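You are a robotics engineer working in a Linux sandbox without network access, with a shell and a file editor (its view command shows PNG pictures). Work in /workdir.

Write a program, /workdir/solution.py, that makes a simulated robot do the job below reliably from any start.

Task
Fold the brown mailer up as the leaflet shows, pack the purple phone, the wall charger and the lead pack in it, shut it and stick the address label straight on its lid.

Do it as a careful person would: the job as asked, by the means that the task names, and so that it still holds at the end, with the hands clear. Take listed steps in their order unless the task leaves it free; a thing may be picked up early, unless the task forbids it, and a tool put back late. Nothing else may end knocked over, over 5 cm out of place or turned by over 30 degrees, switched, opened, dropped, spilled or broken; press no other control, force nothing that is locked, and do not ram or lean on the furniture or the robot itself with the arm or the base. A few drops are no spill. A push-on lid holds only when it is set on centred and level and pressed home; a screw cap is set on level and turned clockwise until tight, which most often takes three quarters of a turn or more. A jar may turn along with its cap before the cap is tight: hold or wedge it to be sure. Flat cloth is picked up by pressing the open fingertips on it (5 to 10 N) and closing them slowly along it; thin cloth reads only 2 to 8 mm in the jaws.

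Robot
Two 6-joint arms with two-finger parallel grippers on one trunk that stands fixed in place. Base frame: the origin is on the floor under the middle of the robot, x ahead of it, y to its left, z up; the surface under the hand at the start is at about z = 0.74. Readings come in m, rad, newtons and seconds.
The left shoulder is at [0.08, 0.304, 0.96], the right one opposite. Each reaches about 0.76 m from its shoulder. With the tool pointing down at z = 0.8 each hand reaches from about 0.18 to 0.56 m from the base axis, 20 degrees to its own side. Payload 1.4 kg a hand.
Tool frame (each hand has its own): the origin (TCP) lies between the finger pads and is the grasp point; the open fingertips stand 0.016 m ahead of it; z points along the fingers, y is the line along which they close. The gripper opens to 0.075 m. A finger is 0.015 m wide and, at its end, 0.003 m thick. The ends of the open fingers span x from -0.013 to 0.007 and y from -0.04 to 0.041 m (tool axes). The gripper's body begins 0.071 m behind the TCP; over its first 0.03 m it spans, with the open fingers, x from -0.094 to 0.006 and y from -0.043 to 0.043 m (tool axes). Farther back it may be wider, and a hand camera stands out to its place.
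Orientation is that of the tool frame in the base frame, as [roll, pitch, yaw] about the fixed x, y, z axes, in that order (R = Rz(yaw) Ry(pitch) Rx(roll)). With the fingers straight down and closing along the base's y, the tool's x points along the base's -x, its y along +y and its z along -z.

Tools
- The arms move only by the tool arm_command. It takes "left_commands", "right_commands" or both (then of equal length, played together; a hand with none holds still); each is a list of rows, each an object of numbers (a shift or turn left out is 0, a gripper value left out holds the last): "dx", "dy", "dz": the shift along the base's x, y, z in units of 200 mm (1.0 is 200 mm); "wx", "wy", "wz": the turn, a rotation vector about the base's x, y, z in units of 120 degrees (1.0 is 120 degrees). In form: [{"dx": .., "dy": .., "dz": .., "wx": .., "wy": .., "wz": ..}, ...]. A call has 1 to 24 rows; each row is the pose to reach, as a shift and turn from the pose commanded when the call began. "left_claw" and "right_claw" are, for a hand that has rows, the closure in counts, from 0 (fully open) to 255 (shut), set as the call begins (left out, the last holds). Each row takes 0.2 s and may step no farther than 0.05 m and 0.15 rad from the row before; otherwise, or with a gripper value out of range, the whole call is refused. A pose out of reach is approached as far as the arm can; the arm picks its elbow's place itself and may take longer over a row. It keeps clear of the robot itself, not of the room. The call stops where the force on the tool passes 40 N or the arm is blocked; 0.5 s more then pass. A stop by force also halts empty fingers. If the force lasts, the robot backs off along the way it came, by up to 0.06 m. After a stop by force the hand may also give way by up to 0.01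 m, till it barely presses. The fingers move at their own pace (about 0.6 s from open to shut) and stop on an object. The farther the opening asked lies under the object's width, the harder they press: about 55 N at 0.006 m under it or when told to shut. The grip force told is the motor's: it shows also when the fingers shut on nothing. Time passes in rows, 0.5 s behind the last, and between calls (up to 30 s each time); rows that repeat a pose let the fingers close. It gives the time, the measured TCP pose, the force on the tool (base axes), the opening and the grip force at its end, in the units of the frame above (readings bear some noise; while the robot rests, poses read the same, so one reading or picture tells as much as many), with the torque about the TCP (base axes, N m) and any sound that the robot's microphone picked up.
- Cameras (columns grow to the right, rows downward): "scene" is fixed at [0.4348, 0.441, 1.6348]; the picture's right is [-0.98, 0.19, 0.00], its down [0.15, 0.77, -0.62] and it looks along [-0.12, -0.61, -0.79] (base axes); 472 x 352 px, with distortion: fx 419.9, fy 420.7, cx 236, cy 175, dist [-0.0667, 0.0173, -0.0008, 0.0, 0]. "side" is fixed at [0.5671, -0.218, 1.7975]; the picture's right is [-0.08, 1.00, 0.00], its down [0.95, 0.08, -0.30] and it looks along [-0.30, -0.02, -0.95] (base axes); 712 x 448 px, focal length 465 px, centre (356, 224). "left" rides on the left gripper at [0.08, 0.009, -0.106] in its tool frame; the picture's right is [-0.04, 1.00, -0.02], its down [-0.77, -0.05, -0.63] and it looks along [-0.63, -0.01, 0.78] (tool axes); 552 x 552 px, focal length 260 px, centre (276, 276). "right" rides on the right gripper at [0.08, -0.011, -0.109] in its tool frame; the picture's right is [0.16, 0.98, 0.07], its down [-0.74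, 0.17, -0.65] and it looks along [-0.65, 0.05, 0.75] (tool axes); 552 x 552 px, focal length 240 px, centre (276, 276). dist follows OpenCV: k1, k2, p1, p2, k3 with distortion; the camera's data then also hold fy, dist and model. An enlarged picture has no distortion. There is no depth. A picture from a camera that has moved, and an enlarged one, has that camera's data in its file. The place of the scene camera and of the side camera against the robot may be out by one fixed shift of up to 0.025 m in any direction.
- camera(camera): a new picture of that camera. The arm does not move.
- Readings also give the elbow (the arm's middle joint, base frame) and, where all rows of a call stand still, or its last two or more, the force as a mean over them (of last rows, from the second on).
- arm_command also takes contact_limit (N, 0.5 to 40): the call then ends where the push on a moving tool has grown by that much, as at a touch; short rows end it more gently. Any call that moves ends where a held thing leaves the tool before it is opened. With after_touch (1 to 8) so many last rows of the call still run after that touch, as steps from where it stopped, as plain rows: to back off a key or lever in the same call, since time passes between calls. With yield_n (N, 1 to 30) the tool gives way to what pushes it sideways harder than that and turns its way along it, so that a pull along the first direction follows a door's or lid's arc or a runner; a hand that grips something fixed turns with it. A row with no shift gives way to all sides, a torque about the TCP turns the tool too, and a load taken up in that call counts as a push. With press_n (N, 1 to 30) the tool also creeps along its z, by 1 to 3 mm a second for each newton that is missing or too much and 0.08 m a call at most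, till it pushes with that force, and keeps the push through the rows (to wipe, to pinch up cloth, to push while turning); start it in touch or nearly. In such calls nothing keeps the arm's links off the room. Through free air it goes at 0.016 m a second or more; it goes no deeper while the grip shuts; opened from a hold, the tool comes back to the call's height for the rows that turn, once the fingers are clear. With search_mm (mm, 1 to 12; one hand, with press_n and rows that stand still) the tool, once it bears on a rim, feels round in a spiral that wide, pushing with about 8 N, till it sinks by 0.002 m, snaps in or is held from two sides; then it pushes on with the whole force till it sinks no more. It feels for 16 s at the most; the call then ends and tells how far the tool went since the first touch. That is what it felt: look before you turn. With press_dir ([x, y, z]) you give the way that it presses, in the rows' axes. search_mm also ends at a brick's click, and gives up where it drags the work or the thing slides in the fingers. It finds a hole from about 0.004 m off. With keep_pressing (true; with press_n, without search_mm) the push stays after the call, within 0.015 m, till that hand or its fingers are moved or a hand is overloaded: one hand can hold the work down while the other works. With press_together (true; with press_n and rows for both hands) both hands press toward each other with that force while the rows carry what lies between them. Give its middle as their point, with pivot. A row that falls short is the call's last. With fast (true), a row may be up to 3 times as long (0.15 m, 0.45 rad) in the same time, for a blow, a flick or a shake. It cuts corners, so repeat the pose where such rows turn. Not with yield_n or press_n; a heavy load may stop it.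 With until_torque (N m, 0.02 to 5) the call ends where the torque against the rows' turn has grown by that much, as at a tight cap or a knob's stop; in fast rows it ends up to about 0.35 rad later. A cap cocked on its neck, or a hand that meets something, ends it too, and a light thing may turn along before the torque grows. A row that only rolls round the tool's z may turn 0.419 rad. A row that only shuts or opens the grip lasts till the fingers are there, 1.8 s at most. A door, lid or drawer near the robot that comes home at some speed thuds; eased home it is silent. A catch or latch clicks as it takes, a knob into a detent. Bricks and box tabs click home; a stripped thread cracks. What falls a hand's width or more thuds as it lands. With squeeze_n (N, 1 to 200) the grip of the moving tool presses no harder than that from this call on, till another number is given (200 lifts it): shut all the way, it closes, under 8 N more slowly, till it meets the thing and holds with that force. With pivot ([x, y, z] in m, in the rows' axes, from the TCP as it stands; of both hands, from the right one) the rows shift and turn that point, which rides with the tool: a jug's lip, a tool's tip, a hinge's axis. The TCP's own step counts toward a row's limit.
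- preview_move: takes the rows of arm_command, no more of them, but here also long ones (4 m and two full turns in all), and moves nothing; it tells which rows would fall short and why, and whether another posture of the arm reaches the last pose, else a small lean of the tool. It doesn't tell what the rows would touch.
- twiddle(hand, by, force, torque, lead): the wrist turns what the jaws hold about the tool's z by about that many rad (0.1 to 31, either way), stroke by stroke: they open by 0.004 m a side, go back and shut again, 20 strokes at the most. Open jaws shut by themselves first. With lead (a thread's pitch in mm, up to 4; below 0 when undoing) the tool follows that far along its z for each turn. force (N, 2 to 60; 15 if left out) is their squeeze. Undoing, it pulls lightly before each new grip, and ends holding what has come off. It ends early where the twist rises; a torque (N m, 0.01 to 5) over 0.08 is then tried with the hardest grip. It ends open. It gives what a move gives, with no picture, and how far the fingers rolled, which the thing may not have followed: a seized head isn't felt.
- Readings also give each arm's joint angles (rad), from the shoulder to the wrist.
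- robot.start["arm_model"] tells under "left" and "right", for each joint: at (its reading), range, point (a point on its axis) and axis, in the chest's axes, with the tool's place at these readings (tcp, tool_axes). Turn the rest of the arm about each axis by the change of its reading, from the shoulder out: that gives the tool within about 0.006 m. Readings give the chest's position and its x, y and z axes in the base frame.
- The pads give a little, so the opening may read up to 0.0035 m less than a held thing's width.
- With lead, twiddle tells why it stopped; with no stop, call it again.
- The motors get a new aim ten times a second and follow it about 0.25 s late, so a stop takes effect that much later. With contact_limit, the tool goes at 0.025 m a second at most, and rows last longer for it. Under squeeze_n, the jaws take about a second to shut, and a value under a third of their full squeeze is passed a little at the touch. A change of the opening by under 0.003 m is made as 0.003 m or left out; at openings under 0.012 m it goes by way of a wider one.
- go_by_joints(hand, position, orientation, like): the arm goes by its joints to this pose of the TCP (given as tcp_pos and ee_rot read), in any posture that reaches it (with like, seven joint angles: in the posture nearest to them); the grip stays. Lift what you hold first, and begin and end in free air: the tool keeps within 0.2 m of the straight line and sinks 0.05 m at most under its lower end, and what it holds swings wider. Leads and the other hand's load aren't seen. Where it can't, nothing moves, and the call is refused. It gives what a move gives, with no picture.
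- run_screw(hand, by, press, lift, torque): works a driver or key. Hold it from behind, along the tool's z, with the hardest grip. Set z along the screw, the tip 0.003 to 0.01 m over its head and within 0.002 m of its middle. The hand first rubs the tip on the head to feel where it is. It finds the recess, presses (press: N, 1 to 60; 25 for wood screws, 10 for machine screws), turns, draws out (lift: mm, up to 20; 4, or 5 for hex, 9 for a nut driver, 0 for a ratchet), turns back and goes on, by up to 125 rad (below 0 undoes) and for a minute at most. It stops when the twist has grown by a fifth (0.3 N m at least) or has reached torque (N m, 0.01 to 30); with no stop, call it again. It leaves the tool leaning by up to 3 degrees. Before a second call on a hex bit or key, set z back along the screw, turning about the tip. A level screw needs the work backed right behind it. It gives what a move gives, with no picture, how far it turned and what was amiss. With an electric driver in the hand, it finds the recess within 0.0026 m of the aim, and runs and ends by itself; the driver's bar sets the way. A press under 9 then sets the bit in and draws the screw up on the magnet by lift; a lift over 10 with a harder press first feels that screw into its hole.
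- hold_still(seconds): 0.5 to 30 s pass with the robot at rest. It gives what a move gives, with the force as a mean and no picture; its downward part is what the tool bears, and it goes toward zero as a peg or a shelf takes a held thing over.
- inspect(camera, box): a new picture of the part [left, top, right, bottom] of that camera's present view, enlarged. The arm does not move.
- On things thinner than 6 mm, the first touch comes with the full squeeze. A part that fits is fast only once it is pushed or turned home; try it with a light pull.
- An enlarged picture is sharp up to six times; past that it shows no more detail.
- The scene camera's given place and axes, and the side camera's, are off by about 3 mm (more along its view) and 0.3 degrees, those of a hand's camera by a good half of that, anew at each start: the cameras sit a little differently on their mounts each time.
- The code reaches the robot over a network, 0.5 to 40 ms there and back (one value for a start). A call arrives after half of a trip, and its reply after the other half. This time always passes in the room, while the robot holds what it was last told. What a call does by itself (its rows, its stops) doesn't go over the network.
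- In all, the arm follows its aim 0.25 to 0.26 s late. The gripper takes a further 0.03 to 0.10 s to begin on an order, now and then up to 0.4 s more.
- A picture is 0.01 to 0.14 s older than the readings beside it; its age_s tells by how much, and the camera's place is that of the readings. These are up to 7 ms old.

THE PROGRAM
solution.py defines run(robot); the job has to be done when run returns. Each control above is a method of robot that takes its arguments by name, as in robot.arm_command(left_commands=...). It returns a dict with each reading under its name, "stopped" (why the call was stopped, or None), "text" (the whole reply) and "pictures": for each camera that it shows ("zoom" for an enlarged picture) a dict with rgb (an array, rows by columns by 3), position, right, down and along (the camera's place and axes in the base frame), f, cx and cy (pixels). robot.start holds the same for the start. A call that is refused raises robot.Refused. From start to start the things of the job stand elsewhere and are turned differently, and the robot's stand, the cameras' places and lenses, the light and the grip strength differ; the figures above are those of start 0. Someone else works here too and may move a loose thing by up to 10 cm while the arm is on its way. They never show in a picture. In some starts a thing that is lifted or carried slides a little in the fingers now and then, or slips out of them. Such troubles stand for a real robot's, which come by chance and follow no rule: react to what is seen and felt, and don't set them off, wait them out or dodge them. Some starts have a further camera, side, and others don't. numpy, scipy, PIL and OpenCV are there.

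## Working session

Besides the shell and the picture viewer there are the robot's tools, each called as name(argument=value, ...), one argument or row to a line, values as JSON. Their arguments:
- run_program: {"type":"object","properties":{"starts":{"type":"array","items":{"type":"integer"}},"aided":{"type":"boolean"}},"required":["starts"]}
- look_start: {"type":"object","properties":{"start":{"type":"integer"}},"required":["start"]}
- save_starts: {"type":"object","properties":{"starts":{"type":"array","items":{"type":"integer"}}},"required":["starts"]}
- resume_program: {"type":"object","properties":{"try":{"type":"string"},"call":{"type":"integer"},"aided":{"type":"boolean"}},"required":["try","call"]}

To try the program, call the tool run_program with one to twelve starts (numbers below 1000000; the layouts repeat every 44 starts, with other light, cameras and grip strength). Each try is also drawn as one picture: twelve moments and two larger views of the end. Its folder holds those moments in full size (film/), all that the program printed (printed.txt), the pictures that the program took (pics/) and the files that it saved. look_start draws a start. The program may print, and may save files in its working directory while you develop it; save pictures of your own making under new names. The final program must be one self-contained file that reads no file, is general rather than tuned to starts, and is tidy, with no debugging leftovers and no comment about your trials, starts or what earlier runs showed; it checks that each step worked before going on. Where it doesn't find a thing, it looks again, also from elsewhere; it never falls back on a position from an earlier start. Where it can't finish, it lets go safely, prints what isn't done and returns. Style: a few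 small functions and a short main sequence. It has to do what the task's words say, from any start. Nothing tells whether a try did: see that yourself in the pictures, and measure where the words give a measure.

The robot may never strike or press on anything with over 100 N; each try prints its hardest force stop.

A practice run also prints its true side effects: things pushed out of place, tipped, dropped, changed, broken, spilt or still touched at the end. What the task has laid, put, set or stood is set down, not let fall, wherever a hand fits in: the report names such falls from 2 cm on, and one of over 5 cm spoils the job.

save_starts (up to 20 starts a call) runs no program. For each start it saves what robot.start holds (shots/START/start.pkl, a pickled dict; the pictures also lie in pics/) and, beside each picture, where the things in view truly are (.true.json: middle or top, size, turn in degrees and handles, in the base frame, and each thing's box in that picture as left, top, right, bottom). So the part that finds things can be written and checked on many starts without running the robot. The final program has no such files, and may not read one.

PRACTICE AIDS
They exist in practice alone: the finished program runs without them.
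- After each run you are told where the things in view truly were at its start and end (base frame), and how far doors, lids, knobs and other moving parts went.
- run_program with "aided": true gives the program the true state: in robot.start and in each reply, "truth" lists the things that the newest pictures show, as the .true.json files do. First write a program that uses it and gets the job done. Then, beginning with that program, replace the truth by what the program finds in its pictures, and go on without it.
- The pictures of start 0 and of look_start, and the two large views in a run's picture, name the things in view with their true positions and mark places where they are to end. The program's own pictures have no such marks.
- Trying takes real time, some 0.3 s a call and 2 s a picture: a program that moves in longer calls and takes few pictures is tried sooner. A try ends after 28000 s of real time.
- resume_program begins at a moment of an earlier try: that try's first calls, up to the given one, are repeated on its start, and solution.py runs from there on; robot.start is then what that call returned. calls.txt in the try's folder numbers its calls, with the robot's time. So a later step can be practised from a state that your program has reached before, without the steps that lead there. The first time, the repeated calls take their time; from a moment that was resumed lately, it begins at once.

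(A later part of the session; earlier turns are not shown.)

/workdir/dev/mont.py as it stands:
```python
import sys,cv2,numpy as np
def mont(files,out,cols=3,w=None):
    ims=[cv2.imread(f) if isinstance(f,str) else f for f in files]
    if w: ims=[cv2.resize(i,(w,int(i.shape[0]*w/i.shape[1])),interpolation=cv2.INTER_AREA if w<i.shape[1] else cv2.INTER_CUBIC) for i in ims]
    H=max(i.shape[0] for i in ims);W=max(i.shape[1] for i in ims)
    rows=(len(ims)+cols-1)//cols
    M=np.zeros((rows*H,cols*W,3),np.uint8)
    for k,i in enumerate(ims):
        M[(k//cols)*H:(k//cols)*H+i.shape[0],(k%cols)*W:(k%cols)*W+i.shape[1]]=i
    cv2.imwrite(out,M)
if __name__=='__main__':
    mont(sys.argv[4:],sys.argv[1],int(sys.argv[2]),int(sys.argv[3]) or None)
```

View /tmp/m.png

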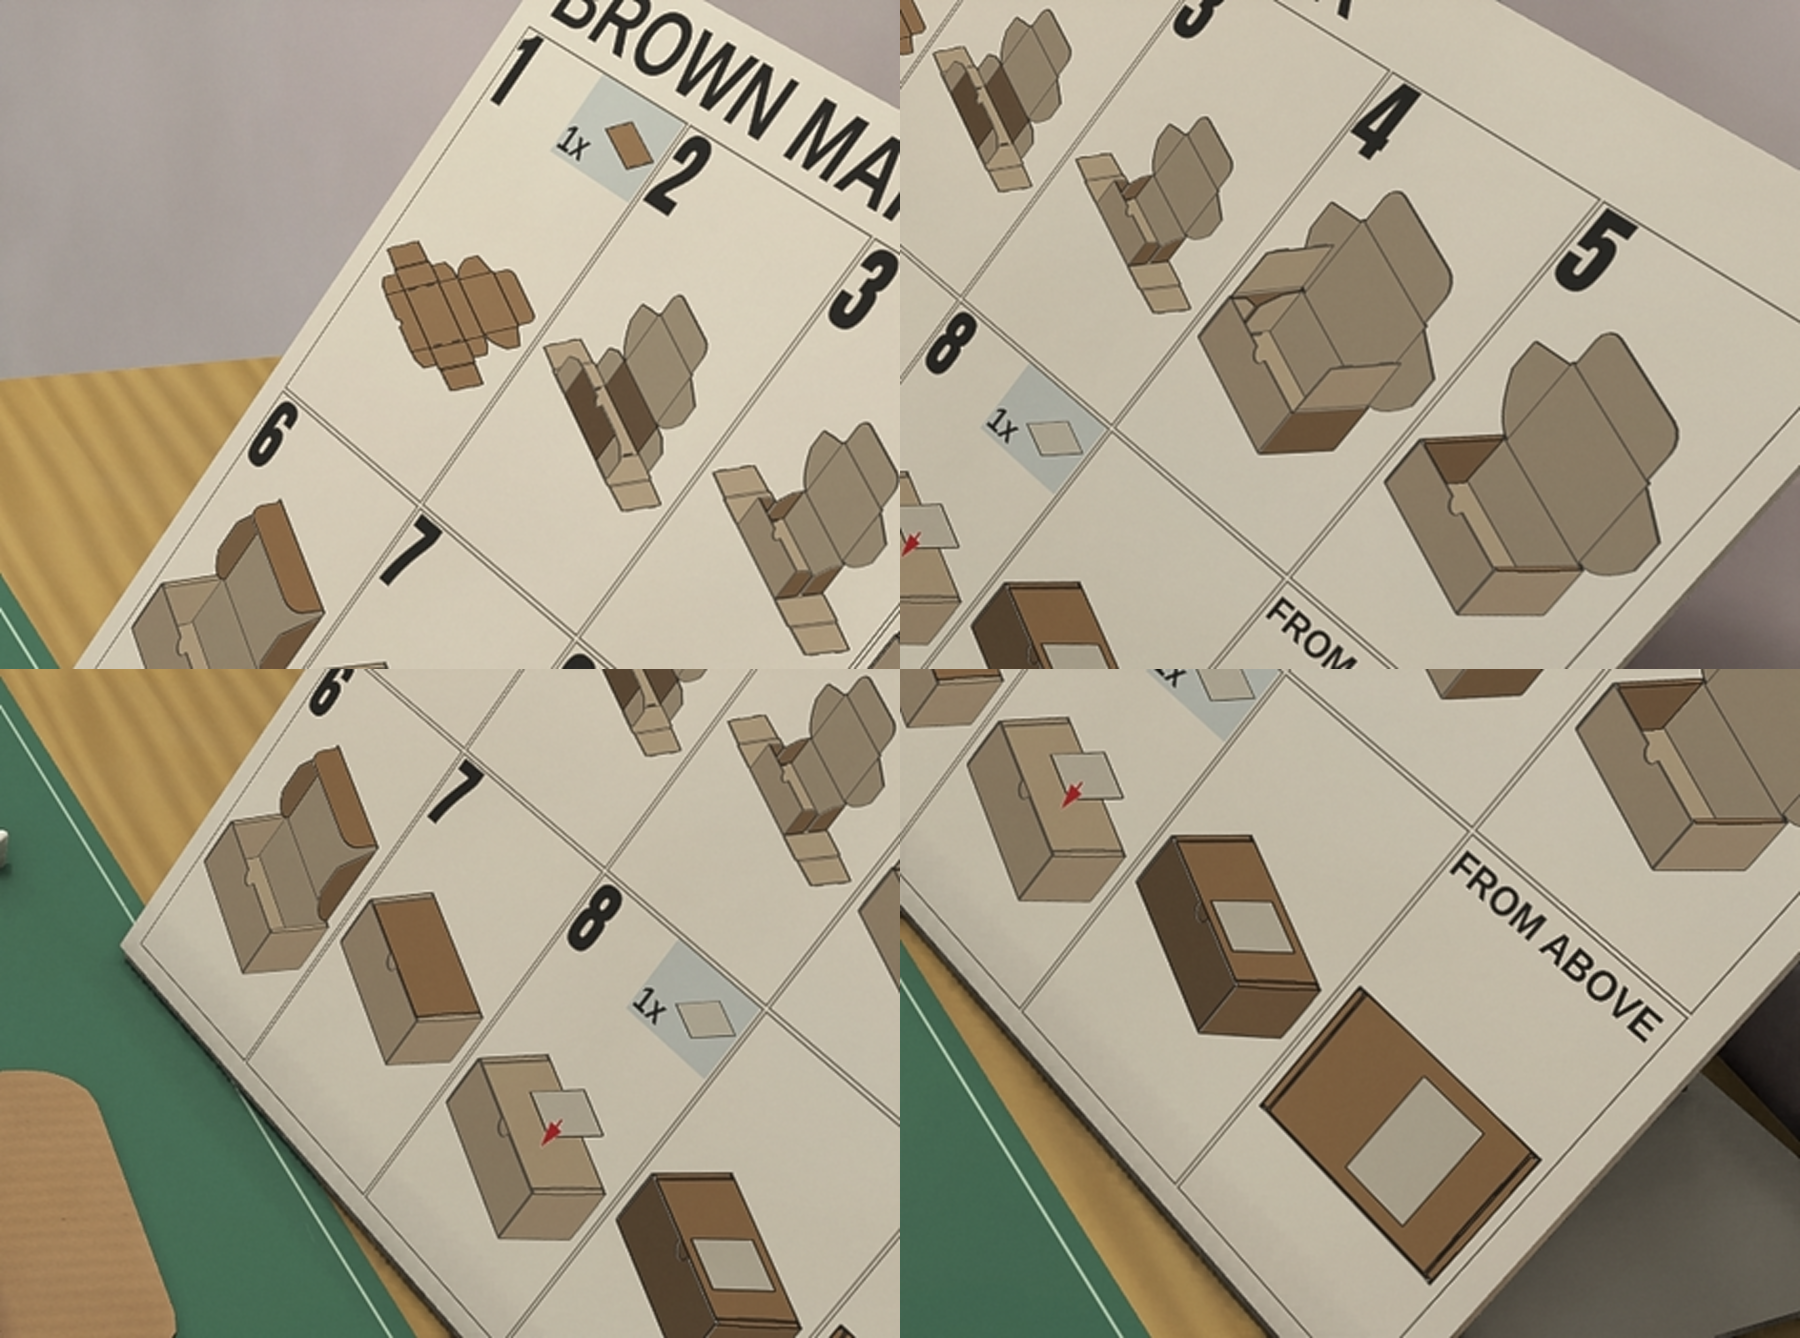

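```bash
cd /workdir && pip list 2>/dev/null | head -40; which gcc g++ cc; cat > /tmp/t.py <<'E'
import json,glob,pickle,numpy as np,collections
acc=collections.defaultdict(list)
for s in range(60):
    d={}
    for f in sorted(glob.glob(f'shots/{s}/pics/*.true.json')):
        for t in json.load(open(f))['things']:
            d.setdefault(t['name'],t)
    m=d['brown mailer'];c=np.array(m['centre']);a=np.radians(m['yaw'])
    R=np.array([[np.cos(a),np.sin(a),0],[-np.sin(a),np.cos(a),0],[0,0,1]])
    for n,t in d.items():
        if n.startswith('brown mailer '):
            for k in('centre','pivot','top'):
                if k in t: acc[n,k].append(R@(np.array(t[k])-c))
            if 'handles' in t:
                for i,h in enumerate(t['handles']): acc[n,'h%d'%i].append(R@(np.array(h)-c))
            if 'axis' in t: acc[n,'axis'].append(R@np.array(t['axis'])/1000)
    if 'label feeder' in d:
        m=d['label feeder'];c=np.array(m['centre']);a=np.radians(m['yaw'])
        R=np.array([[np.cos(a),np.sin(a),0],[-np.sin(a),np.cos(a),0],[0,0,1]])
        acc['label','c'].append(R@(np.array(d['address label']['centre'])-c))
for k in sorted(acc): print(k,len(acc[k]),np.round(np.mean(acc[k],0)*1000,1),np.round(np.std(acc[k],0)*1000,1))
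E
python3 /tmp/t.py
```

```text
('brown mailer back wall', 'axis') 43 [ 1. -0.  0.] [0. 0. 0.]
('brown mailer back wall', 'centre') 43 [ 0.1 87.1 -0. ] [0.5 0.4 0.2]
('brown mailer back wall', 'pivot') 43 [ 0.1 56.   0. ] [0.5 0.3 0. ]
('brown mailer front wall', 'axis') 51 [-1. -0.  0.] [0. 0. 0.]
('brown mailer front wall', 'centre') 51 [  0.1 -86.7  -0. ] [0.6 0.5 0.1]
('brown mailer front wall', 'pivot') 51 [  0.1 -55.9  -0. ] [0.6 0.4 0.1]
('brown mailer inside', 'top') 60 [-0.  4.  1.] [0.3 0.3 0. ]
('brown mailer left back ear', 'axis') 21 [-0.  1.  0.] [0. 0. 0.]
('brown mailer left back ear', 'centre') 21 [-113.2   85.3    0. ] [0.5 0.7 0. ]
('brown mailer left back ear', 'h0') 21 [-132.3   81.4    0. ] [0.6 0.8 0. ]
('brown mailer left back ear', 'pivot') 21 [-88.4  87.4   0. ] [0.7 0.6 0. ]
('brown mailer left front ear', 'axis') 43 [-0.  1.  0.] [0. 0. 0.]
('brown mailer left front ear', 'centre') 43 [-113.   -85.5   -0. ] [0.6 0.6 0.2]
('brown mailer left front ear', 'h0') 43 [-132.3  -81.7   -0. ] [0.5 0.8 0.2]
('brown mailer left front ear', 'pivot') 43 [-88.2 -87.6  -0. ] [0.6 0.6 0.2]
('brown mailer left inner wall', 'axis') 29 [-0.  1.  0.] [0. 0. 0.]
('brown mailer left inner wall', 'centre') 29 [-187.9   -0.2    0. ] [0.4 1.  0. ]
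('brown mailer left inner wall', 'h0') 29 [-2.109e+02 -2.000e-01  0.000e+00] [0.4 1.2 0. ]
('brown mailer left inner wall', 'pivot') 29 [-157.5   -0.2    0. ] [0.4 0.9 0. ]
('brown mailer left lid wing', 'axis') 9 [0. 1. 0.] [0. 0. 0.]
('brown mailer left lid wing', 'centre') 9 [-105.1  174.3    0. ] [0.7 0.5 0. ]
('brown mailer left lid wing', 'h0') 9 [-128.   185.7    0. ] [0.9 0.7 0. ]
('brown mailer left lid wing', 'pivot') 9 [-82.  172.2   0. ] [1.  0.3 0. ]
('brown mailer left outer wall', 'axis') 44 [-0.  1.  0.] [0. 0. 0.]
('brown mailer left outer wall', 'centre') 44 [-1.22e+02 -1.00e-01  0.00e+00] [0.4 0.6 0. ]
('brown mailer left outer wall', 'pivot') 44 [-90.6  -0.1  -0. ] [0.4 0.7 0.1]
('brown mailer left wall top', 'axis') 37 [-0.  1.  0.] [0. 0. 0.]
('brown mailer left wall top', 'centre') 37 [-1.553e+02 -1.000e-01  0.000e+00] [0.3 0.9 0. ]
('brown mailer left wall top', 'pivot') 37 [-1.527e+02 -1.000e-01  0.000e+00] [0.4 0.9 0. ]
('brown mailer lid', 'axis') 14 [ 1. -0.  0.] [0. 0. 0.]
('brown mailer lid', 'centre') 14 [  0.2 172.8   0. ] [0.8 0.5 0. ]
('brown mailer lid', 'pivot') 14 [  0.4 118.    0. ] [0.7 0.4 0. ]
('brown mailer right back ear', 'axis') 48 [ 0. -1.  0.] [0. 0. 0.]
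('brown mailer right back ear', 'centre') 48 [113.1  85.5  -0. ] [0.6 0.7 0.1]
('brown mailer right back ear', 'h0') 48 [132.4  81.6   0. ] [0.5 0.7 0.1]
('brown mailer right back ear', 'pivot') 48 [88.4 87.5 -0. ] [0.5 0.7 0.1]
('brown mailer right front ear', 'axis') 53 [ 0. -1.  0.] [0. 0. 0.]
('brown mailer right front ear', 'centre') 53 [113.3 -85.3   0. ] [0.6 0.7 0. ]
('brown mailer right front ear', 'h0') 53 [132.5 -81.3   0. ] [0.6 0.6 0. ]
('brown mailer right front ear', 'pivot') 53 [ 88.5 -87.3   0. ] [0.6 0.6 0. ]
('brown mailer right inner wall', 'axis') 48 [ 0. -1.  0.] [0. 0. 0.]
('brown mailer right inner wall', 'centre') 48 [188.2   0.2   0. ] [0.4 0.9 0. ]
('brown mailer right inner wall', 'h0') 48 [2.11e+02 2.00e-01 0.00e+00] [0.4 1.1 0. ]
('brown mailer right inner wall', 'pivot') 48 [1.575e+02 1.000e-01 0.000e+00] [0.4 0.8 0. ]
('brown mailer right lid wing', 'axis') 18 [ 0. -1.  0.] [0. 0. 0.]
('brown mailer right lid wing', 'centre') 18 [105.9 174.1   0. ] [0.9 0.7 0. ]
('brown mailer right lid wing', 'h0') 18 [128.5 185.4   0. ] [0.8 0.7 0. ]
('brown mailer right lid wing', 'pivot') 18 [ 82.5 172.2   0. ] [1.1 0.6 0. ]
('brown mailer right outer wall', 'axis') 56 [ 0. -1.  0.] [0. 0. 0.]
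('brown mailer right outer wall', 'centre') 56 [1.221e+02 1.000e-01 0.000e+00] [0.4 0.8 0. ]
('brown mailer right outer wall', 'pivot') 56 [90.8  0.   0. ] [0.4 0.6 0. ]
('brown mailer right wall top', 'axis') 55 [ 0. -1.  0.] [0. 0. 0.]
('brown mailer right wall top', 'centre') 55 [155.3   0.2   0. ] [0.4 0.8 0. ]
('brown mailer right wall top', 'pivot') 55 [152.8   0.2   0. ] [0.5 0.8 0. ]
('brown mailer tuck flap', 'axis') 1 [ 1. -0.  0.] [0. 0. 0.]
('brown mailer tuck flap', 'centre') 1 [  2.3 255.8   0. ] [0. 0. 0.]
('brown mailer tuck flap', 'h0') 1 [  2.1 275.9   0. ] [0. 0. 0.]
('brown mailer tuck flap', 'pivot') 1 [  1.9 227.7   0. ] [0. 0. 0.]
('label', 'c') 12 [  0.  -40.6  37.5] [0.4 0.3 0.5]which: no gcc in (/usr/local/sbin:/usr/local/bin:/usr/sbin:/usr/bin:/sbin:/bin)
which: no g++ in (/usr/local/sbin:/usr/local/bin:/usr/sbin:/usr/bin:/sbin:/bin)
which: no cc in (/usr/local/sbin:/usr/local/bin:/usr/sbin:/usr/bin:/sbin:/bin)
```

View /workdir/runs/004_start1/film.png

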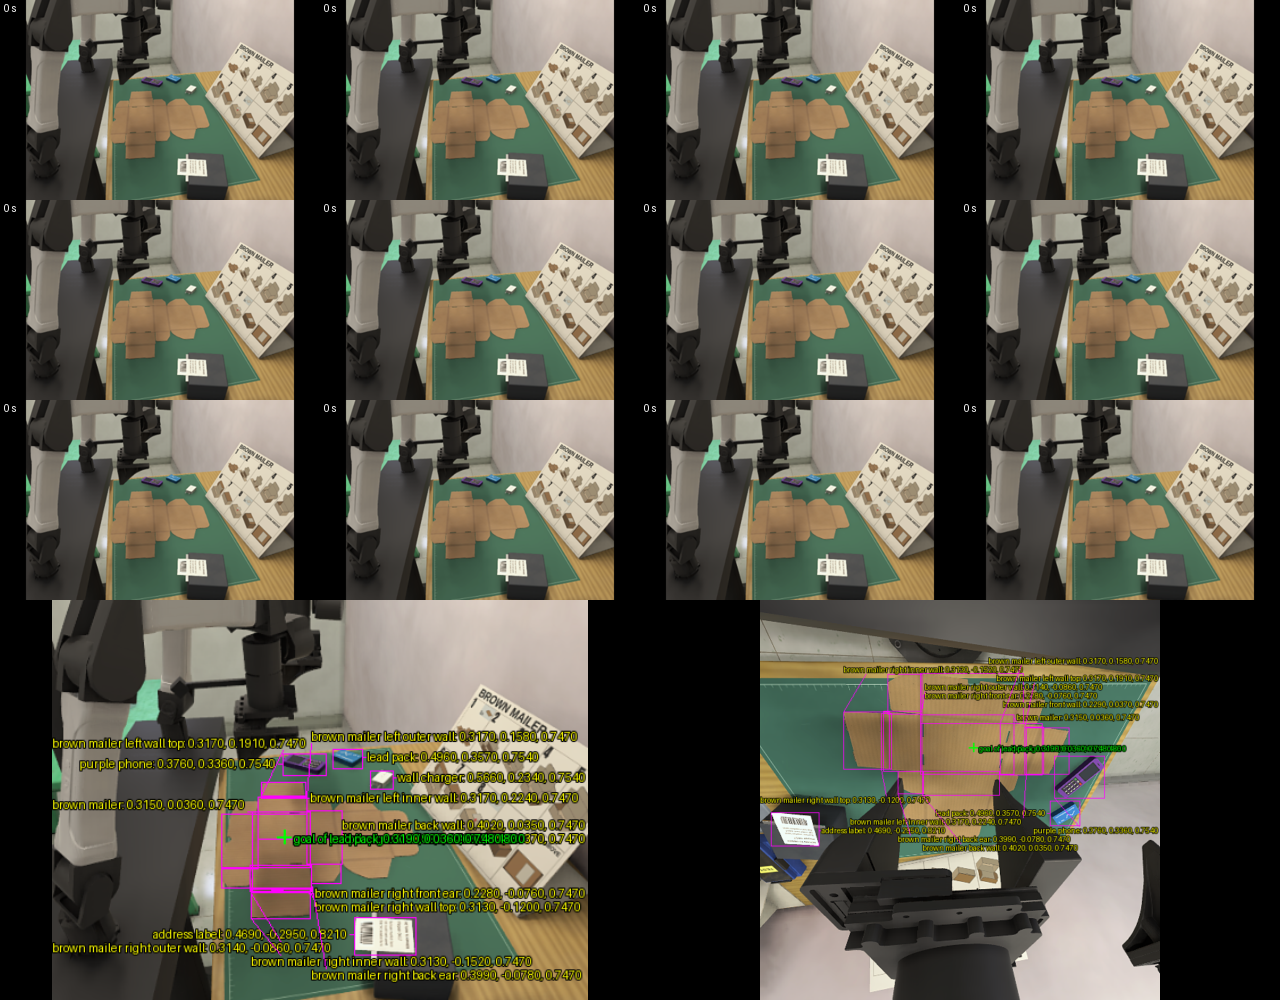

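```bash
cd /workdir && cat > solution.py <<'E'
import numpy as np, time, os
from scipy.spatial.transform import Rotation as Ro
def proj(p,X):
    d=np.array(X)-np.array(p['position']);z=d@np.array(p['along'])
    return np.array([p['cx']+p['f']*(d@np.array(p['right']))/z,p['cy']+p['f']*(d@np.array(p['down']))/z]),z
def zoom(robot,cam,X,r):
    p=robot.start['pictures'][cam];u,z=proj(p,X);k=p['f']*r/z
    H,W=p['rgb'].shape[:2]
    return robot.inspect(camera=cam,box=[int(max(0,u[0]-k)),int(max(0,u[1]-k)),int(min(W,u[0]+k)),int(min(H,u[1]+k))])
def run(robot):
    print(os.getcwd(),os.listdir('.'),[m for m in dir(robot) if not m.startswith('_')])
    print(robot.start['truth'].__class__, len(robot.start['truth']))
    t0=time.time()
    r=zoom(robot,'side',[.48,-.03,.743],.24);print(r['text'],r.keys(),[t['name'] for t in r['truth']])
    for X in ([.36,.1,.743],[.32,-.1,.743],[.5,.06,.743],[.46,-.15,.743],[.62,-.08,.743]):
        r=zoom(robot,'side',X,.1);print([t['name'] for t in r['truth']])
    zoom(robot,'side',[.5,-.35,.8],.09)
    zoom(robot,'scene',[.5,-.35,.8],.09)
    print(time.time()-t0)
    def go(p,Rm):
        try:
            r=robot.go_by_joints(hand='right',position=list(p),orientation=list(Ro.from_matrix(Rm).as_euler('xyz')))
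            print(p,Ro.from_matrix(Rm).as_euler('xyz'),r['text'],r.keys())
        except robot.Refused as e: print('refused',e)
    # fingers forward, camera up
    go([.5,-.15,1.0],np.array([[0,0,1],[0,-1,0],[1,0,0]]).T)
    zoom(robot,'side',[.42,-.15,1.0],.11)
    go([.5,-.15,1.0],np.array([[0,0,-1],[0,1,0],[1,0,0]]).T)
    zoom(robot,'side',[.42,-.15,1.0],.11)
    zoom(robot,'side',[.47,-.15,1.0],.055)
    go([.5,-.15,1.0],np.array([[0,1,0],[0,0,1],[1,0,0]]).T)
    zoom(robot,'side',[.40,-.15,1.0],.13)
    zoom(robot,'side',[.47,-.17,1.0],.06)
    t0=time.time()
    r=robot.arm_command(right_commands=[{}]*5,right_claw=255)
    print(r['text'],r.keys(),list(r['pictures']),time.time()-t0)
    go([.5,-.15,1.0],np.array([[0,0,-1],[0,1,0],[1,0,0]]).T)
    zoom(robot,'side',[.47,-.15,1.0],.055)
    r=robot.preview_move(right_commands=[{'dz':-1.0},{'dz':-1.,'dx':2}])
    print(r)
E
```

```text
(no output)
```

run_program(
  starts=[4],
  aided=true,
)

```text
start 4: the program ran to its end; ended at 6 s after 20 calls; force stops 0; side effects: none; picture: runs/005_start4/film.png
truly, at the start (base frame, m): brown mailer middle [0.408, -0.012, 0.743], turned -110.0 degrees; purple phone middle [0.622, 0.203, 0.75], turned -127.0 degrees; brown mailer inside top [0.412, -0.013, 0.744], turned -110.0 degrees; wall charger middle [0.33, 0.228, 0.75], turned -94.0 degrees; lead pack middle [0.555, 0.292, 0.75], turned -172.0 degrees; address label middle [0.488, -0.35, 0.817], turned -110.0 degrees; blue phone plug middle [0.396, -0.473, 0.746], turned -95.0 degrees; blue usb plug middle [0.391, -0.528, 0.747], turned -95.0 degrees; blue lead middle [0.286, -0.491, 0.744]; black banana plug middle [0.388, -0.586, 0.748], turned -95.0 degrees; black lead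 middle [0.275, -0.604, 0.744]; black banana plug middle [0.383, -0.642, 0.748], turned -95.0 degrees; label feeder middle [0.526, -0.364, 0.78], turned -110.0 degrees; red banana plug middle [0.378, -0.701, 0.748], turned -95.0 degrees; brown mailer right inner wall middle [0.344, -0.189, 0.743], turned to 0.0 degrees (shut 90.0, open 0.0); brown mailer right wall top middle [0.355, -0.158, 0.743], turned to 0.0 degrees (shut 90.0, open 0.0)
truly, at the end (base frame, m): brown mailer middle [0.408, -0.012, 0.743], turned -110.0 degrees; purple phone middle [0.622, 0.203, 0.75], turned -127.0 degrees; brown mailer inside top [0.412, -0.013, 0.744], turned -110.0 degrees; wall charger middle [0.33, 0.228, 0.75], turned -94.0 degrees; lead pack middle [0.555, 0.292, 0.75], turned -172.0 degrees; address label middle [0.488, -0.35, 0.817], turned -110.0 degrees; brown mailer right lid wing middle [0.536, -0.171, 0.743], turned to 0.0 degrees (shut 90.0, open 0.0); brown mailer right back ear middle [0.45, -0.148, 0.743], turned to 0.0 degrees (shut 90.0, open 0.0); brown mailer back wall middle [0.49, -0.042, 0.743], turned to -0.0 degrees (shut 90.0, open 0.0); brown mailer lid middle [0.571, -0.071, 0.743], turned to -0.0 degrees (shut 90.0, open 0.0); brown mailer right outer wall middle [0.366, -0.127, 0.743], turned to -0.0 degrees (shut 90.0, open 0.0); brown mailer right wall top middle [0.355, -0.158, 0.743], turned to 0.0 degrees (shut 90.0, open 0.0); brown mailer right inner wall middle [0.344, -0.189, 0.743], turned to 0.0 degrees (shut 90.0, open 0.0); brown mailer tuck flap middle [0.648, -0.099, 0.743], turned to -0.0 degrees (shut 90.0, open 0.0); label feeder middle [0.526, -0.364, 0.78], turned -110.0 degrees; brown mailer left lid wing middle [0.608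, 0.028, 0.743], turned to 0.0 degrees (shut 90.0, open 0.0)
truly, parts that move: brown mailer right inner wall turns from 90 (shut) to 0 (open) degrees: 0 at the start, 0 to 0 on the way, 0 at the end; brown mailer right wall top turns from 90 (shut) to 0 (open) degrees: 0 at the start, 0 to 0 on the way, 0 at the end; brown mailer right back ear turns from 90 (shut) to 0 (open) degrees: 0 at the start, 0 to 0 on the way, 0 at the end; brown mailer right lid wing turns from 90 (shut) to 0 (open) degrees: 0 at the start, 0 to 0 on the way, 0 at the end; brown mailer back wall turns from 90 (shut) to 0 (open) degrees: -0 at the start, -0 to -0 on the way, -0 at the end; brown mailer lid turns from 90 (shut) to 0 (open) degrees: -0 at the start, -0 to -0 on the way, -0 at the end; brown mailer right outer wall turns from 90 (shut) to 0 (open) degrees: -0 at the start, -0 to -0 on the way, -0 at the end; brown mailer tuck flap turns from 90 (shut) to 0 (open) degrees: -0 at the start, -0 to -0 on the way, -0 at the end
, 'yaw': -110.0}, {'name': 'wall charger', 'centre': [0.33, 0.228, 0.75], 'size': [0.074, 0.034, 0.016], 'yaw': -94.0, 'tilt': 0, 'foot_top_z': [0.742, 0.758]}, {'name': 'lead pack', 'centre': [0.555, 0.292, 0.75], 'size': [0.07, 0.048, 0.016], 'yaw': -172.0, 'tilt': 0, 'foot_top_z': [0.742, 0.758]}, {'name': 'address label', 'centre': [0.488, -0.35, 0.817], 'size': [0.06, 0.085, 0.0], 'yaw': -110.0, 'tilt': 0, 'foot_top_z': [0.816, 0.818]}, {'name': 'brown mailer right lid wing', 'centre': [0.536, -0.171, 0.743], 'handles': [[0.539, -0.196, 0.743]], 'moves': 'turns', 'axis': [-0.94, 0.34, 0.0], 'pivot': [0.542, -0.148, 0.743], 'now': 0.0, 'shut_open': [90.0, 0.0]}, {'name': 'brown mailer right back ear', 'centre': [0.45, -0.148, 0.743], 'handles': [[0.44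, -0.164, 0.743]], 'moves': 'turns', 'axis': [-0.94, 0.34, 0.0], 'pivot': [0.46, -0.125, 0.743], 'now': 0.0, 'shut_open': [90.0, 0.0]}, {'name': 'brown mailer back wall', 'centre': [0.49, -0.042, 0.743], 'moves': 'turns', 'axis': [-0.34, -0.94, 0.0], 'pivot': [0.461, -0.031, 0.743], 'now': -0.0, 'shut_open': [90.0, 0.0]}, {'name': 'brown mailer lid', 'centre': [0.571, -0.071, 0.743], 'moves': 'turns', 'axis': [-0.34, -0.94, 0.0], 'pivot': [0.519, -0.052, 0.743], 'now': -0.0, 'shut_open': [90.0, 0.0]}, {'name': 'brown mailer right outer wall', 'centre': [0.366, -0.127, 0.743], 'moves': 'turns', 'axis': [-0.94, 0.34, 0.0], 'pivot': [0.377, -0.097, 0.743], 'now': -0.0, 'shut_open': [90.0, 0.0]}, {'name': 'brown mailer right wall top', 'centre': [0.355, -0.158, 0.743], 'moves': 'turns', 'axis': [-0.94, 0.34, 0.0], 'pivot': [0.356, -0.156, 0.743], 'now': 0.0, 'shut_open': [90.0, 0.0]}, {'name': 'brown mailer right inner wall', 'centre': [0.344, -0.189, 0.743], 'handles': [[0.336, -0.21, 0.743]], 'moves': 'turns', 'axis': [-0.94, 0.34, 0.0], 'pivot': [0.354, -0.16, 0.743], 'now': 0.0, 'shut_open': [90.0, 0.0]}, {'name': 'brown mailer tuck flap', 'centre': [0.648, -0.099, 0.743], 'handles': [[0.667, -0.106, 0.743]], 'moves': 'turns', 'axis': [-0.34, -0.94, 0.0], 'pivot': [0.622, -0.09, 0.743], 'now': -0.0, 'shut_open': [90.0, 0.0]}, {'name': 'label feeder', 'centre': [0.526, -0.364, 0.78], 'size': [0.12, 0.118, 0.075], 'yaw': -110.0, 'tilt': 0, 'foot_top_z': [0.742, 0.817]}, {'name': 'brown mailer left lid wing', 'centre': [0.608, 0.028, 0.743], 'handles': [[0.626, 0.046, 0.743]], 'moves': 'turns', 'axis': [0.94, -0.34, 0.0], 'pivot': [0.598, 0.007, 0.743], 'now': 0.0, 'shut_open': [90.0, 0.0]}], 'pictures': {}}
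```

```bash
cd /workdir && cut -c1-420 runs/005_start4/printed.txt | grep -v '^left_\|^chest' | head -120; cat runs/005_start4/calls.txt; ls runs/005_start4/pics/*.png; python3 dev/mont.py /tmp/m.png 3 0 $(ls runs/005_start4/pics/*zoom*.png | tail -8)
```

```text
/workdir/runs/005_start4 ['.link', 'solution.py', 'printed.txt', 'pics'] ['Refused', 'start']
<class 'list'> 16
2.02 times; it has an f, cx and cy of its own dict_keys(['stopped', 'text', '2.02 times; it has an f, cx and cy of its own', 'truth', 'pictures']) ['brown mailer', 'purple phone', 'brown mailer inside', 'wall charger', 'lead pack', 'address label', 'blue phone plug', 'blue usb plug', 'blue lead', 'black banana plug', 'black lead', 'black banana plug', 'label feeder', 'red banana plug', 'brown mailer right inner wall'
['brown mailer', 'purple phone', 'brown mailer inside', 'wall charger', 'lead pack', 'address label', 'blue phone plug', 'blue usb plug', 'blue lead', 'black banana plug', 'black lead', 'black banana plug', 'label feeder', 'red banana plug', 'brown mailer right inner wall', 'brown mailer right wall top']
['brown mailer', 'purple phone', 'brown mailer inside', 'wall charger', 'lead pack', 'address label', 'blue phone plug', 'blue usb plug', 'blue lead', 'black banana plug', 'black lead', 'black banana plug', 'label feeder', 'red banana plug', 'brown mailer right inner wall', 'brown mailer right wall top']
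['brown mailer', 'purple phone', 'brown mailer inside', 'wall charger', 'lead pack', 'address label', 'blue phone plug', 'blue usb plug', 'blue lead', 'black banana plug', 'black lead', 'black banana plug', 'label feeder', 'red banana plug', 'brown mailer right inner wall', 'brown mailer right wall top']
['brown mailer', 'purple phone', 'brown mailer inside', 'wall charger', 'lead pack', 'address label', 'blue phone plug', 'blue usb plug', 'blue lead', 'black banana plug', 'black lead', 'black banana plug', 'label feeder', 'red banana plug', 'brown mailer right inner wall', 'brown mailer right wall top']
['brown mailer', 'purple phone', 'brown mailer inside', 'wall charger', 'lead pack', 'address label', 'blue phone plug', 'blue usb plug', 'blue lead', 'black banana plug', 'black lead', 'black banana plug', 'label feeder', 'red banana plug', 'brown mailer right inner wall', 'brown mailer right wall top']
2.512784242630005
refused it found no way there; nothing moved
[0.5, -0.15, 1.0] [-0.          1.57079633  0.        ] t: 1.8
right_tcp_pos: [0.5002, -0.1476, 0.9778]
right_ee_rot: [-2.447, 1.459, -2.414]
right_contact_force: [2.0, 0.2, -1.2]
right_moment: [-0.03, 0.07, 0.04]
right_finger_gap: 0.075
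right_grasp_force: 0.0
right_joint angles: [0.496, 0.166, 0.0, 2.426, -0.927, 2.033, -0.028]
right_elbow: [0.116, -0.2699, 1.22]
[0.5, -0.15, 1.0] [1.57079633 0.         1.57079633] t: 3.1
right_tcp_pos: [0.5018, -0.1506, 0.9975]
right_ee_rot: [1.58, 0.105, 1.557]
right_contact_force: [-0.3, 0.9, 2.1]
right_moment: [-0.03, 0.07, -0.02]
right_finger_gap: 0.075
right_grasp_force: 0.0
right_joint angles: [0.375, 0.246, 0.0, 2.562, -1.227, 1.962, 1.47]
right_elbow: [0.138, -0.269, 1.216]
t: 5.1
right_tcp_pos: [0.5013, -0.1485, 1.0062]
right_ee_rot: [1.562, 0.007, 1.568]
right_contact_force: [0.3, 1.1, 0.7]
right_mean force: [-0.07, 0.4, 1.42]
right_moment: [-0.05, 0.04, -0.02]
right_finger_gap: 0.0
right_grasp_force: 44.4
right_joint angles: [0.375, 0.246, 0.0, 2.562, -1.244, 1.948, 1.56]
right_elbow: [0.138, -0.269, 1.216]
right joints allow a turn about the tool's z of: [0.349, -3.491]
[0.5, -0.15, 1.0] [-0.          1.57079633  0.        ] t: 6.4
right_tcp_pos: [0.4997, -0.1458, 0.9941]
right_ee_rot: [1.576, 1.469, 1.59]
right_contact_force: [0.2, -0.2, -1.7]
right_moment: [0.04, -0.05, 0.03]
right_finger_gap: 0.0
right_grasp_force: 44.7
right_joint angles: [0.494, 0.162, 0.0, 2.457, -1.049, 2.051, 0.101]
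right_elbow: [0.115, -0.2701, 1.221]
{'stopped': None, 'text': 'right hand would fall short: row 1, 2 (row 1: joint 4 at its end (1 is at the shoulder); short by 0.088 m and 0.0 rad; no clear posture reaches the last pose from here)', 'right hand would fall short': 'row 1, 2 (row 1: joint 4 at its end (1 is at the shoulder); short by 0.088 m and 0.0 rad; no clear posture reaches the last pose from here)', 'truth': [{'name': 'brown mailer', 'centre': [0.
1 0.1 s inspect
2 0.1 s inspect
3 0.1 s inspect
4 0.1 s inspect
5 0.1 s inspect
6 0.2 s inspect
7 0.2 s inspect
8 0.2 s inspect
9 0.2 s inspect
10 1.8 s go_by_joints
11 1.8 s inspect
12 1.8 s inspect
13 3.1 s go_by_joints
14 3.1 s inspect
15 3.1 s inspect
16 5.1 s arm_command
17 6.4 s go_by_joints
18 6.4 s inspect
19 6.4 s preview_move
runs/005_start4/pics/000_left.png
runs/005_start4/pics/000_right.png
runs/005_start4/pics/000_scene.png
runs/005_start4/pics/000_side.png
runs/005_start4/pics/001_zoom.png
runs/005_start4/pics/002_zoom.png
runs/005_start4/pics/003_zoom.png
runs/005_start4/pics/004_zoom.png
runs/005_start4/pics/005_zoom.png
runs/005_start4/pics/006_zoom.png
runs/005_start4/pics/007_zoom.png
runs/005_start4/pics/008_zoom.png
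runs/005_start4/pics/010_zoom.png
runs/005_start4/pics/012_zoom.png
runs/005_start4/pics/013_zoom.png
runs/005_start4/pics/015_zoom.png
runs/005_start4/pics/016_zoom.png
runs/005_start4/pics/020_zoom.png
```

View /tmp/m.png

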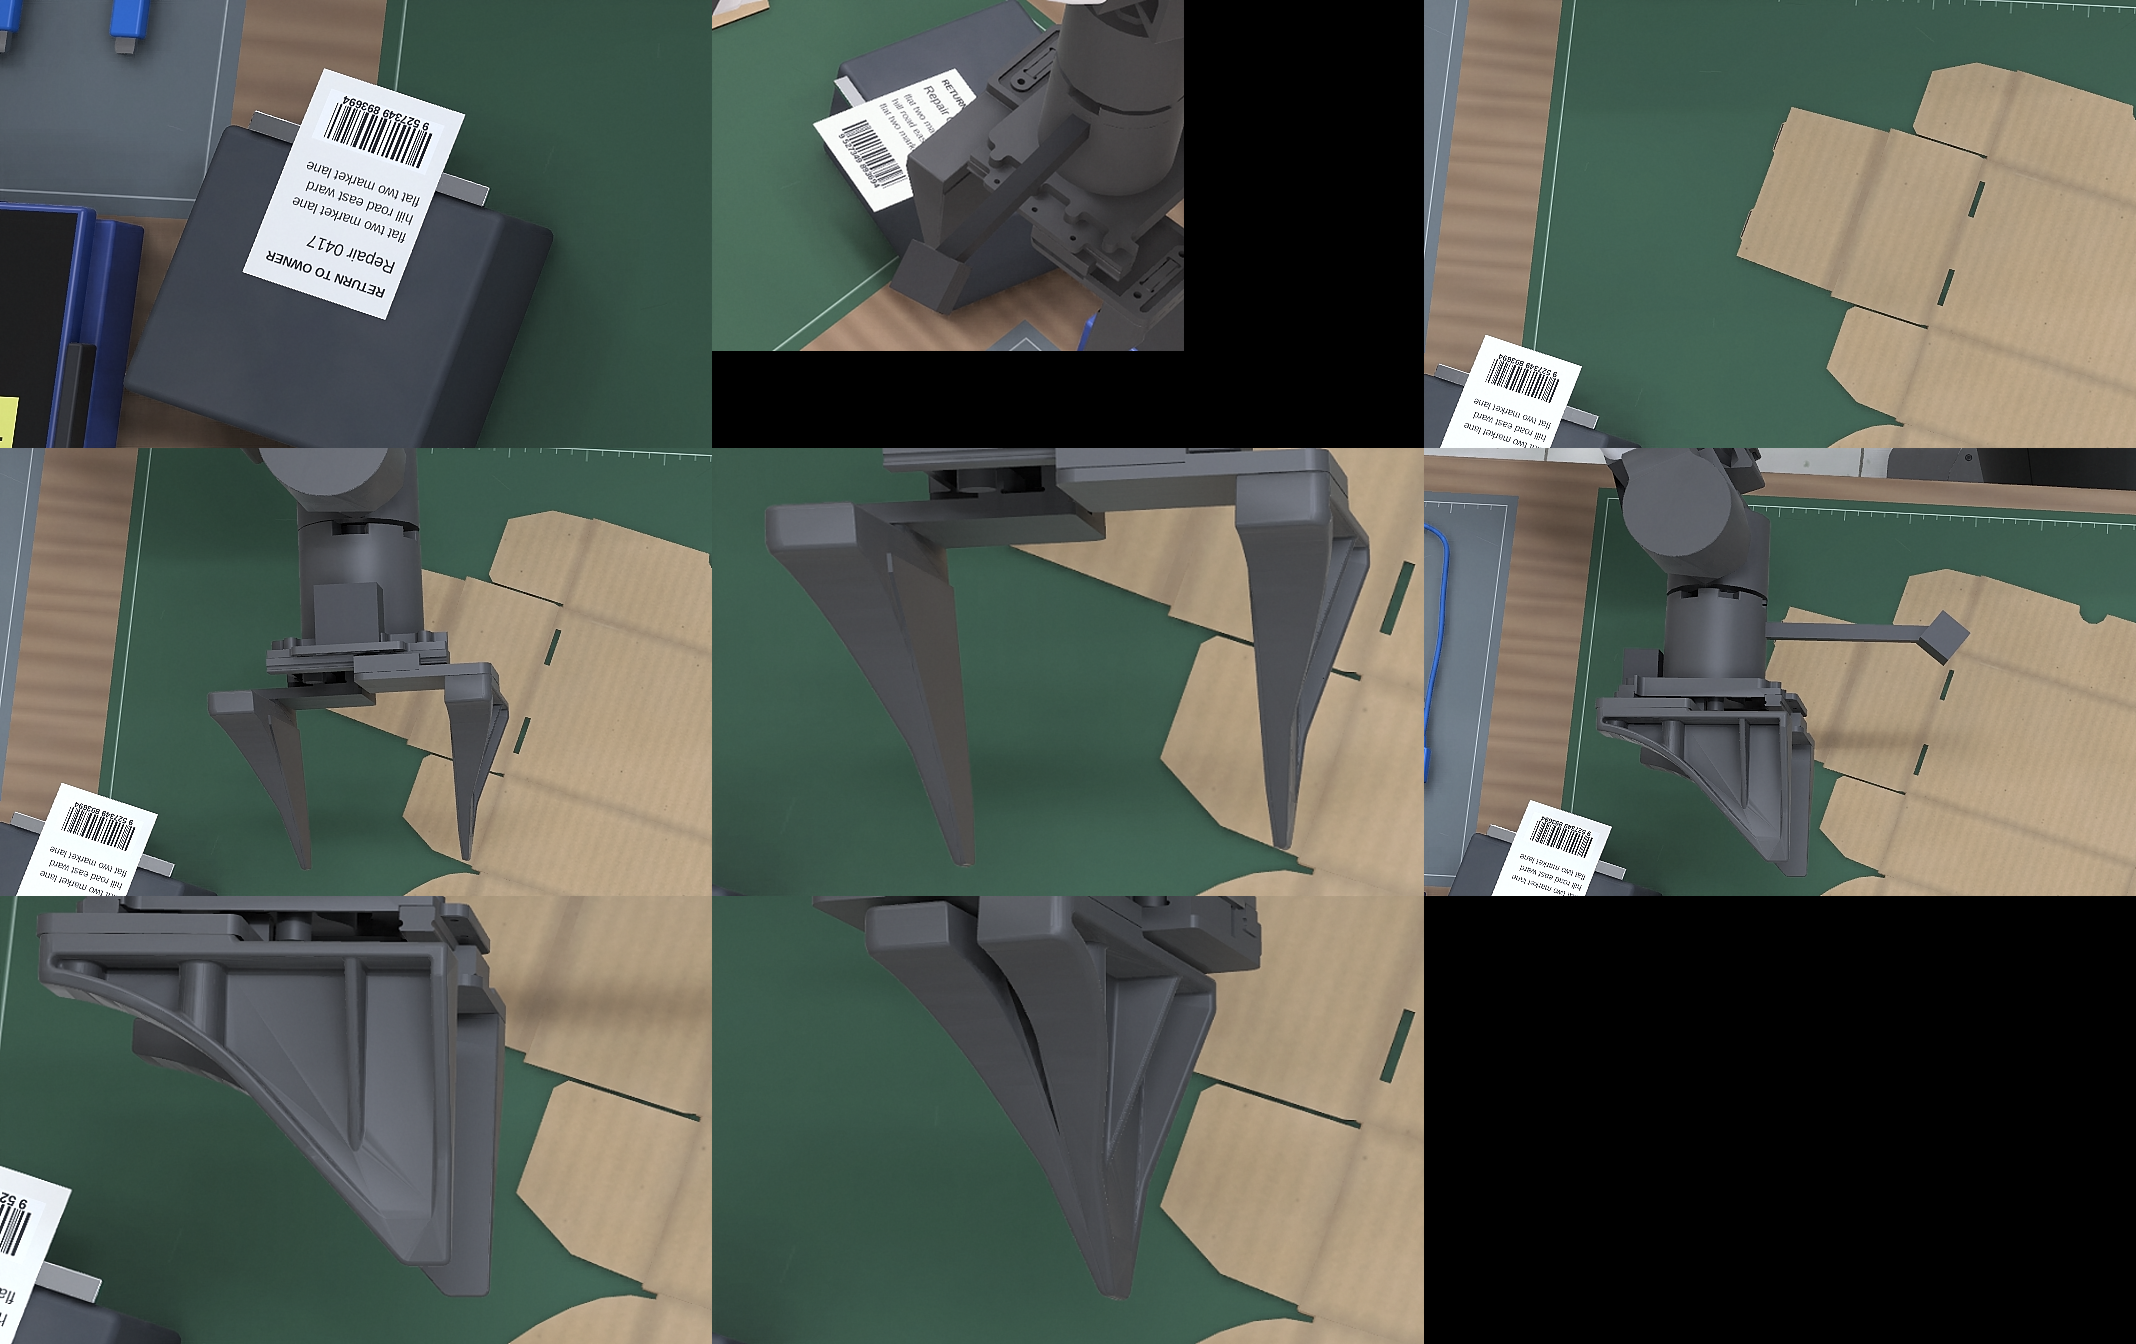

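```bash
cd /workdir && cat > dev/util.py <<'E'
import json,cv2,numpy as np,glob,pickle
def load(png):
    c=json.load(open(png[:-4]+'.json'));c['rgb']=cv2.imread(png)[:,:,::-1].copy();return c
def proj(p,X):
    d=np.asarray(X,float)-np.array(p['position']);z=d@np.array(p['along'])
    x=(d@np.array(p['right']))/z;y=(d@np.array(p['down']))/z
    if p.get('dist') is not None:
        k1,k2,p1,p2,k3=p['dist'];r=x*x+y*y;g=1+k1*r+k2*r*r+k3*r**3
        x,y=x*g+2*p1*x*y+p2*(r+2*x*x),y*g+p1*(r+2*y*y)+2*p2*x*y
    return np.stack([p['cx']+p['f']*x,p['cy']+p.get('fy',p['f'])*y],-1)
def truth(s):
    d={}
    for f in sorted(glob.glob(f'/workdir/shots/{s}/pics/*.true.json')):
        for t in json.load(open(f))['things']: d.setdefault(t['name'],t)
    return d
def start(s): return pickle.load(open(f'/workdir/shots/{s}/start.pkl','rb'))
E
cat > /tmp/t.py <<'E'
import sys;sys.path.insert(0,'/workdir/dev')
from util import *
a=np.radians(-110);c=np.array([.408,-.012,.7438]);U=np.array([np.cos(a),np.sin(a),0]);V=np.array([-np.sin(a),np.cos(a),0])
S=3.5
us=np.arange(-250,250,1/S);vs=np.arange(310,-150,-1/S)
X=c+us[None,:,None]*U/1000+vs[:,None,None]*V/1000
out=np.zeros(X.shape,np.uint8)
for i in range(1,7):
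    p=load(f'runs/005_start4/pics/00{i}_zoom.png');uv=proj(p,X).astype(np.float32)-.5
    im=cv2.remap(p['rgb'],uv[...,0],uv[...,1],cv2.INTER_CUBIC)
    m=(uv[...,0]>2)&(uv[...,0]<709)&(uv[...,1]>2)&(uv[...,1]<445)
    out[m]=im[m]
np.save('/tmp/rect.npy',out)
f=out.astype(float);m=((f[...,0]-f[...,1]*.9)>8).astype(np.uint8)
cs,_=cv2.findContours(m,cv2.RETR_CCOMP,cv2.CHAIN_APPROX_NONE)
o=out[:,:,::-1].copy()
for k in range(-240,250,20):
    x=int((k+250)*S);cv2.line(o,(x,0),(x,12),(255,255,255));cv2.putText(o,str(k),(x-14,26),0,.45,(255,255,255))
    for j in range(-140,310,20): cv2.circle(o,(x,int((310-j)*S)),1,(255,0,0),-1)
for k in range(-140,310,20):
    y=int((310-k)*S);cv2.line(o,(0,y),(12,y),(255,255,255));cv2.putText(o,str(k),(14,y+4),0,.45,(255,255,255))
cv2.imwrite('/tmp/m.png',o)
for cc in cs:
    if cv2.contourArea(cc)>300 and cv2.pointPolygonTest(cc,(250*S,310*S),True)>-110*S:
        P=cv2.approxPolyDP(cc,2,True)[:,0]
        print([(round(float(x/S-250),1),round(float(310-y/S),1)) for x,y in P][:130])
E
python3 /tmp/t.py
```

```text
[(-250.0, 236.0), (-250.0, 222.6), (-86.0, 266.6), (-84.0, 266.3), (-84.9, 261.7), (-84.9, 227.4), (-88.3, 227.1), (-89.4, 226.0), (-89.4, 222.6), (-90.3, 221.7), (-142.9, 202.6), (-142.6, 164.6), (-133.7, 150.9), (-125.7, 140.6), (-115.1, 130.0), (-105.4, 123.4), (-97.1, 120.0), (-90.0, 119.1), (-88.9, 117.7), (-90.0, 116.9), (-94.0, 116.9), (-95.4, 114.9), (-121.4, 112.9), (-146.3, 98.6), (-146.3, 60.0), (-142.0, 56.0), (-95.1, 56.3), (-94.6, 55.1), (-96.6, 54.3), (-102.0, 55.1), (-159.4, 54.6), (-160.0, 51.4), (-224.6, 48.0), (-224.6, 38.0), (-226.6, 34.9), (-226.3, 17.7), (-224.3, 15.7), (-224.3, -21.4), (-226.3, -23.7), (-226.3, -41.1), (-224.3, -43.7), (-224.0, -53.7), (-159.7, -56.6), (-158.9, -59.7), (-152.9, -60.0), (-100.0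, -59.7), (-97.7, -58.9), (-94.3, -59.7), (-94.9, -60.9), (-142.3, -61.4), (-146.0, -65.4), (-145.7, -103.7), (-120.6, -117.7), (-95.1, -119.1), (-93.7, -120.9), (-16.0, -120.6), (-13.1, -113.7), (-10.0, -110.9), (-4.9, -109.4), (0.3, -110.9), (5.1, -115.7), (6.3, -120.3), (7.1, -120.6), (83.4, -120.3), (85.4, -118.6), (111.4, -116.9), (136.3, -102.3), (136.0, -64.0), (132.0, -60.3), (84.9, -60.3), (84.9, -58.6), (86.9, -58.0), (90.6, -59.1), (146.6, -58.9), (149.1, -58.3), (149.7, -55.4), (214.3, -52.0), (214.3, -42.3), (216.3, -40.0), (216.3, -23.1), (214.0, -18.6), (214.0, 17.1), (216.0, 19.4), (216.0, 37.4), (214.0, 39.7), (213.7, 49.7), (149.4, 52.6), (148.6, 55.7), (90.3, 55.7), (86.9, 54.9), (84.3, 55.4), (84.3, 56.6), (85.7, 57.1), (130.0, 56.9), (132.0, 57.1), (135.7, 61.1), (135.4, 99.7), (110.3, 113.7), (85.7, 115.1), (82.9, 117.4), (78.0, 117.7), (78.9, 119.7), (86.3, 120.6), (92.6, 123.1), (104.0, 130.6), (115.4, 142.3), (131.4, 165.7), (131.4, 203.4), (78.6, 222.3), (77.7, 223.1), (77.7, 226.6), (76.3, 227.7), (73.1, 228.0), (72.9, 262.9), (71.4, 270.3), (66.6, 277.7), (59.4, 282.6), (50.9, 284.3), (-17.4, 284.3), (-15.4, 285.4), (77.7, 310.0), (-46.6, 310.0), (-153.1, 275.4), (-154.3, 274.3), (-154.9, 274.9), (-186.9, 264.0), (-184.6, 257.4)]
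[(-92.6, -20.0), (-89.7, -20.6), (-89.7, -42.9), (-90.6, -44.3), (-93.1, -44.3), (-93.7, -42.9), (-93.7, -20.9)]
[(80.3, -19.4), (82.6, -19.4), (83.7, -20.6), (83.7, -42.9), (82.9, -43.7), (80.6, -43.7), (79.7, -42.0)]
[(-92.9, 39.7), (-90.0, 39.1), (-90.0, 16.0), (-90.9, 15.4), (-93.7, 16.0), (-94.0, 38.6)]
[(80.3, 40.3), (83.4, 39.7), (82.9, 16.0), (79.7, 16.6), (79.4, 38.3)]
```

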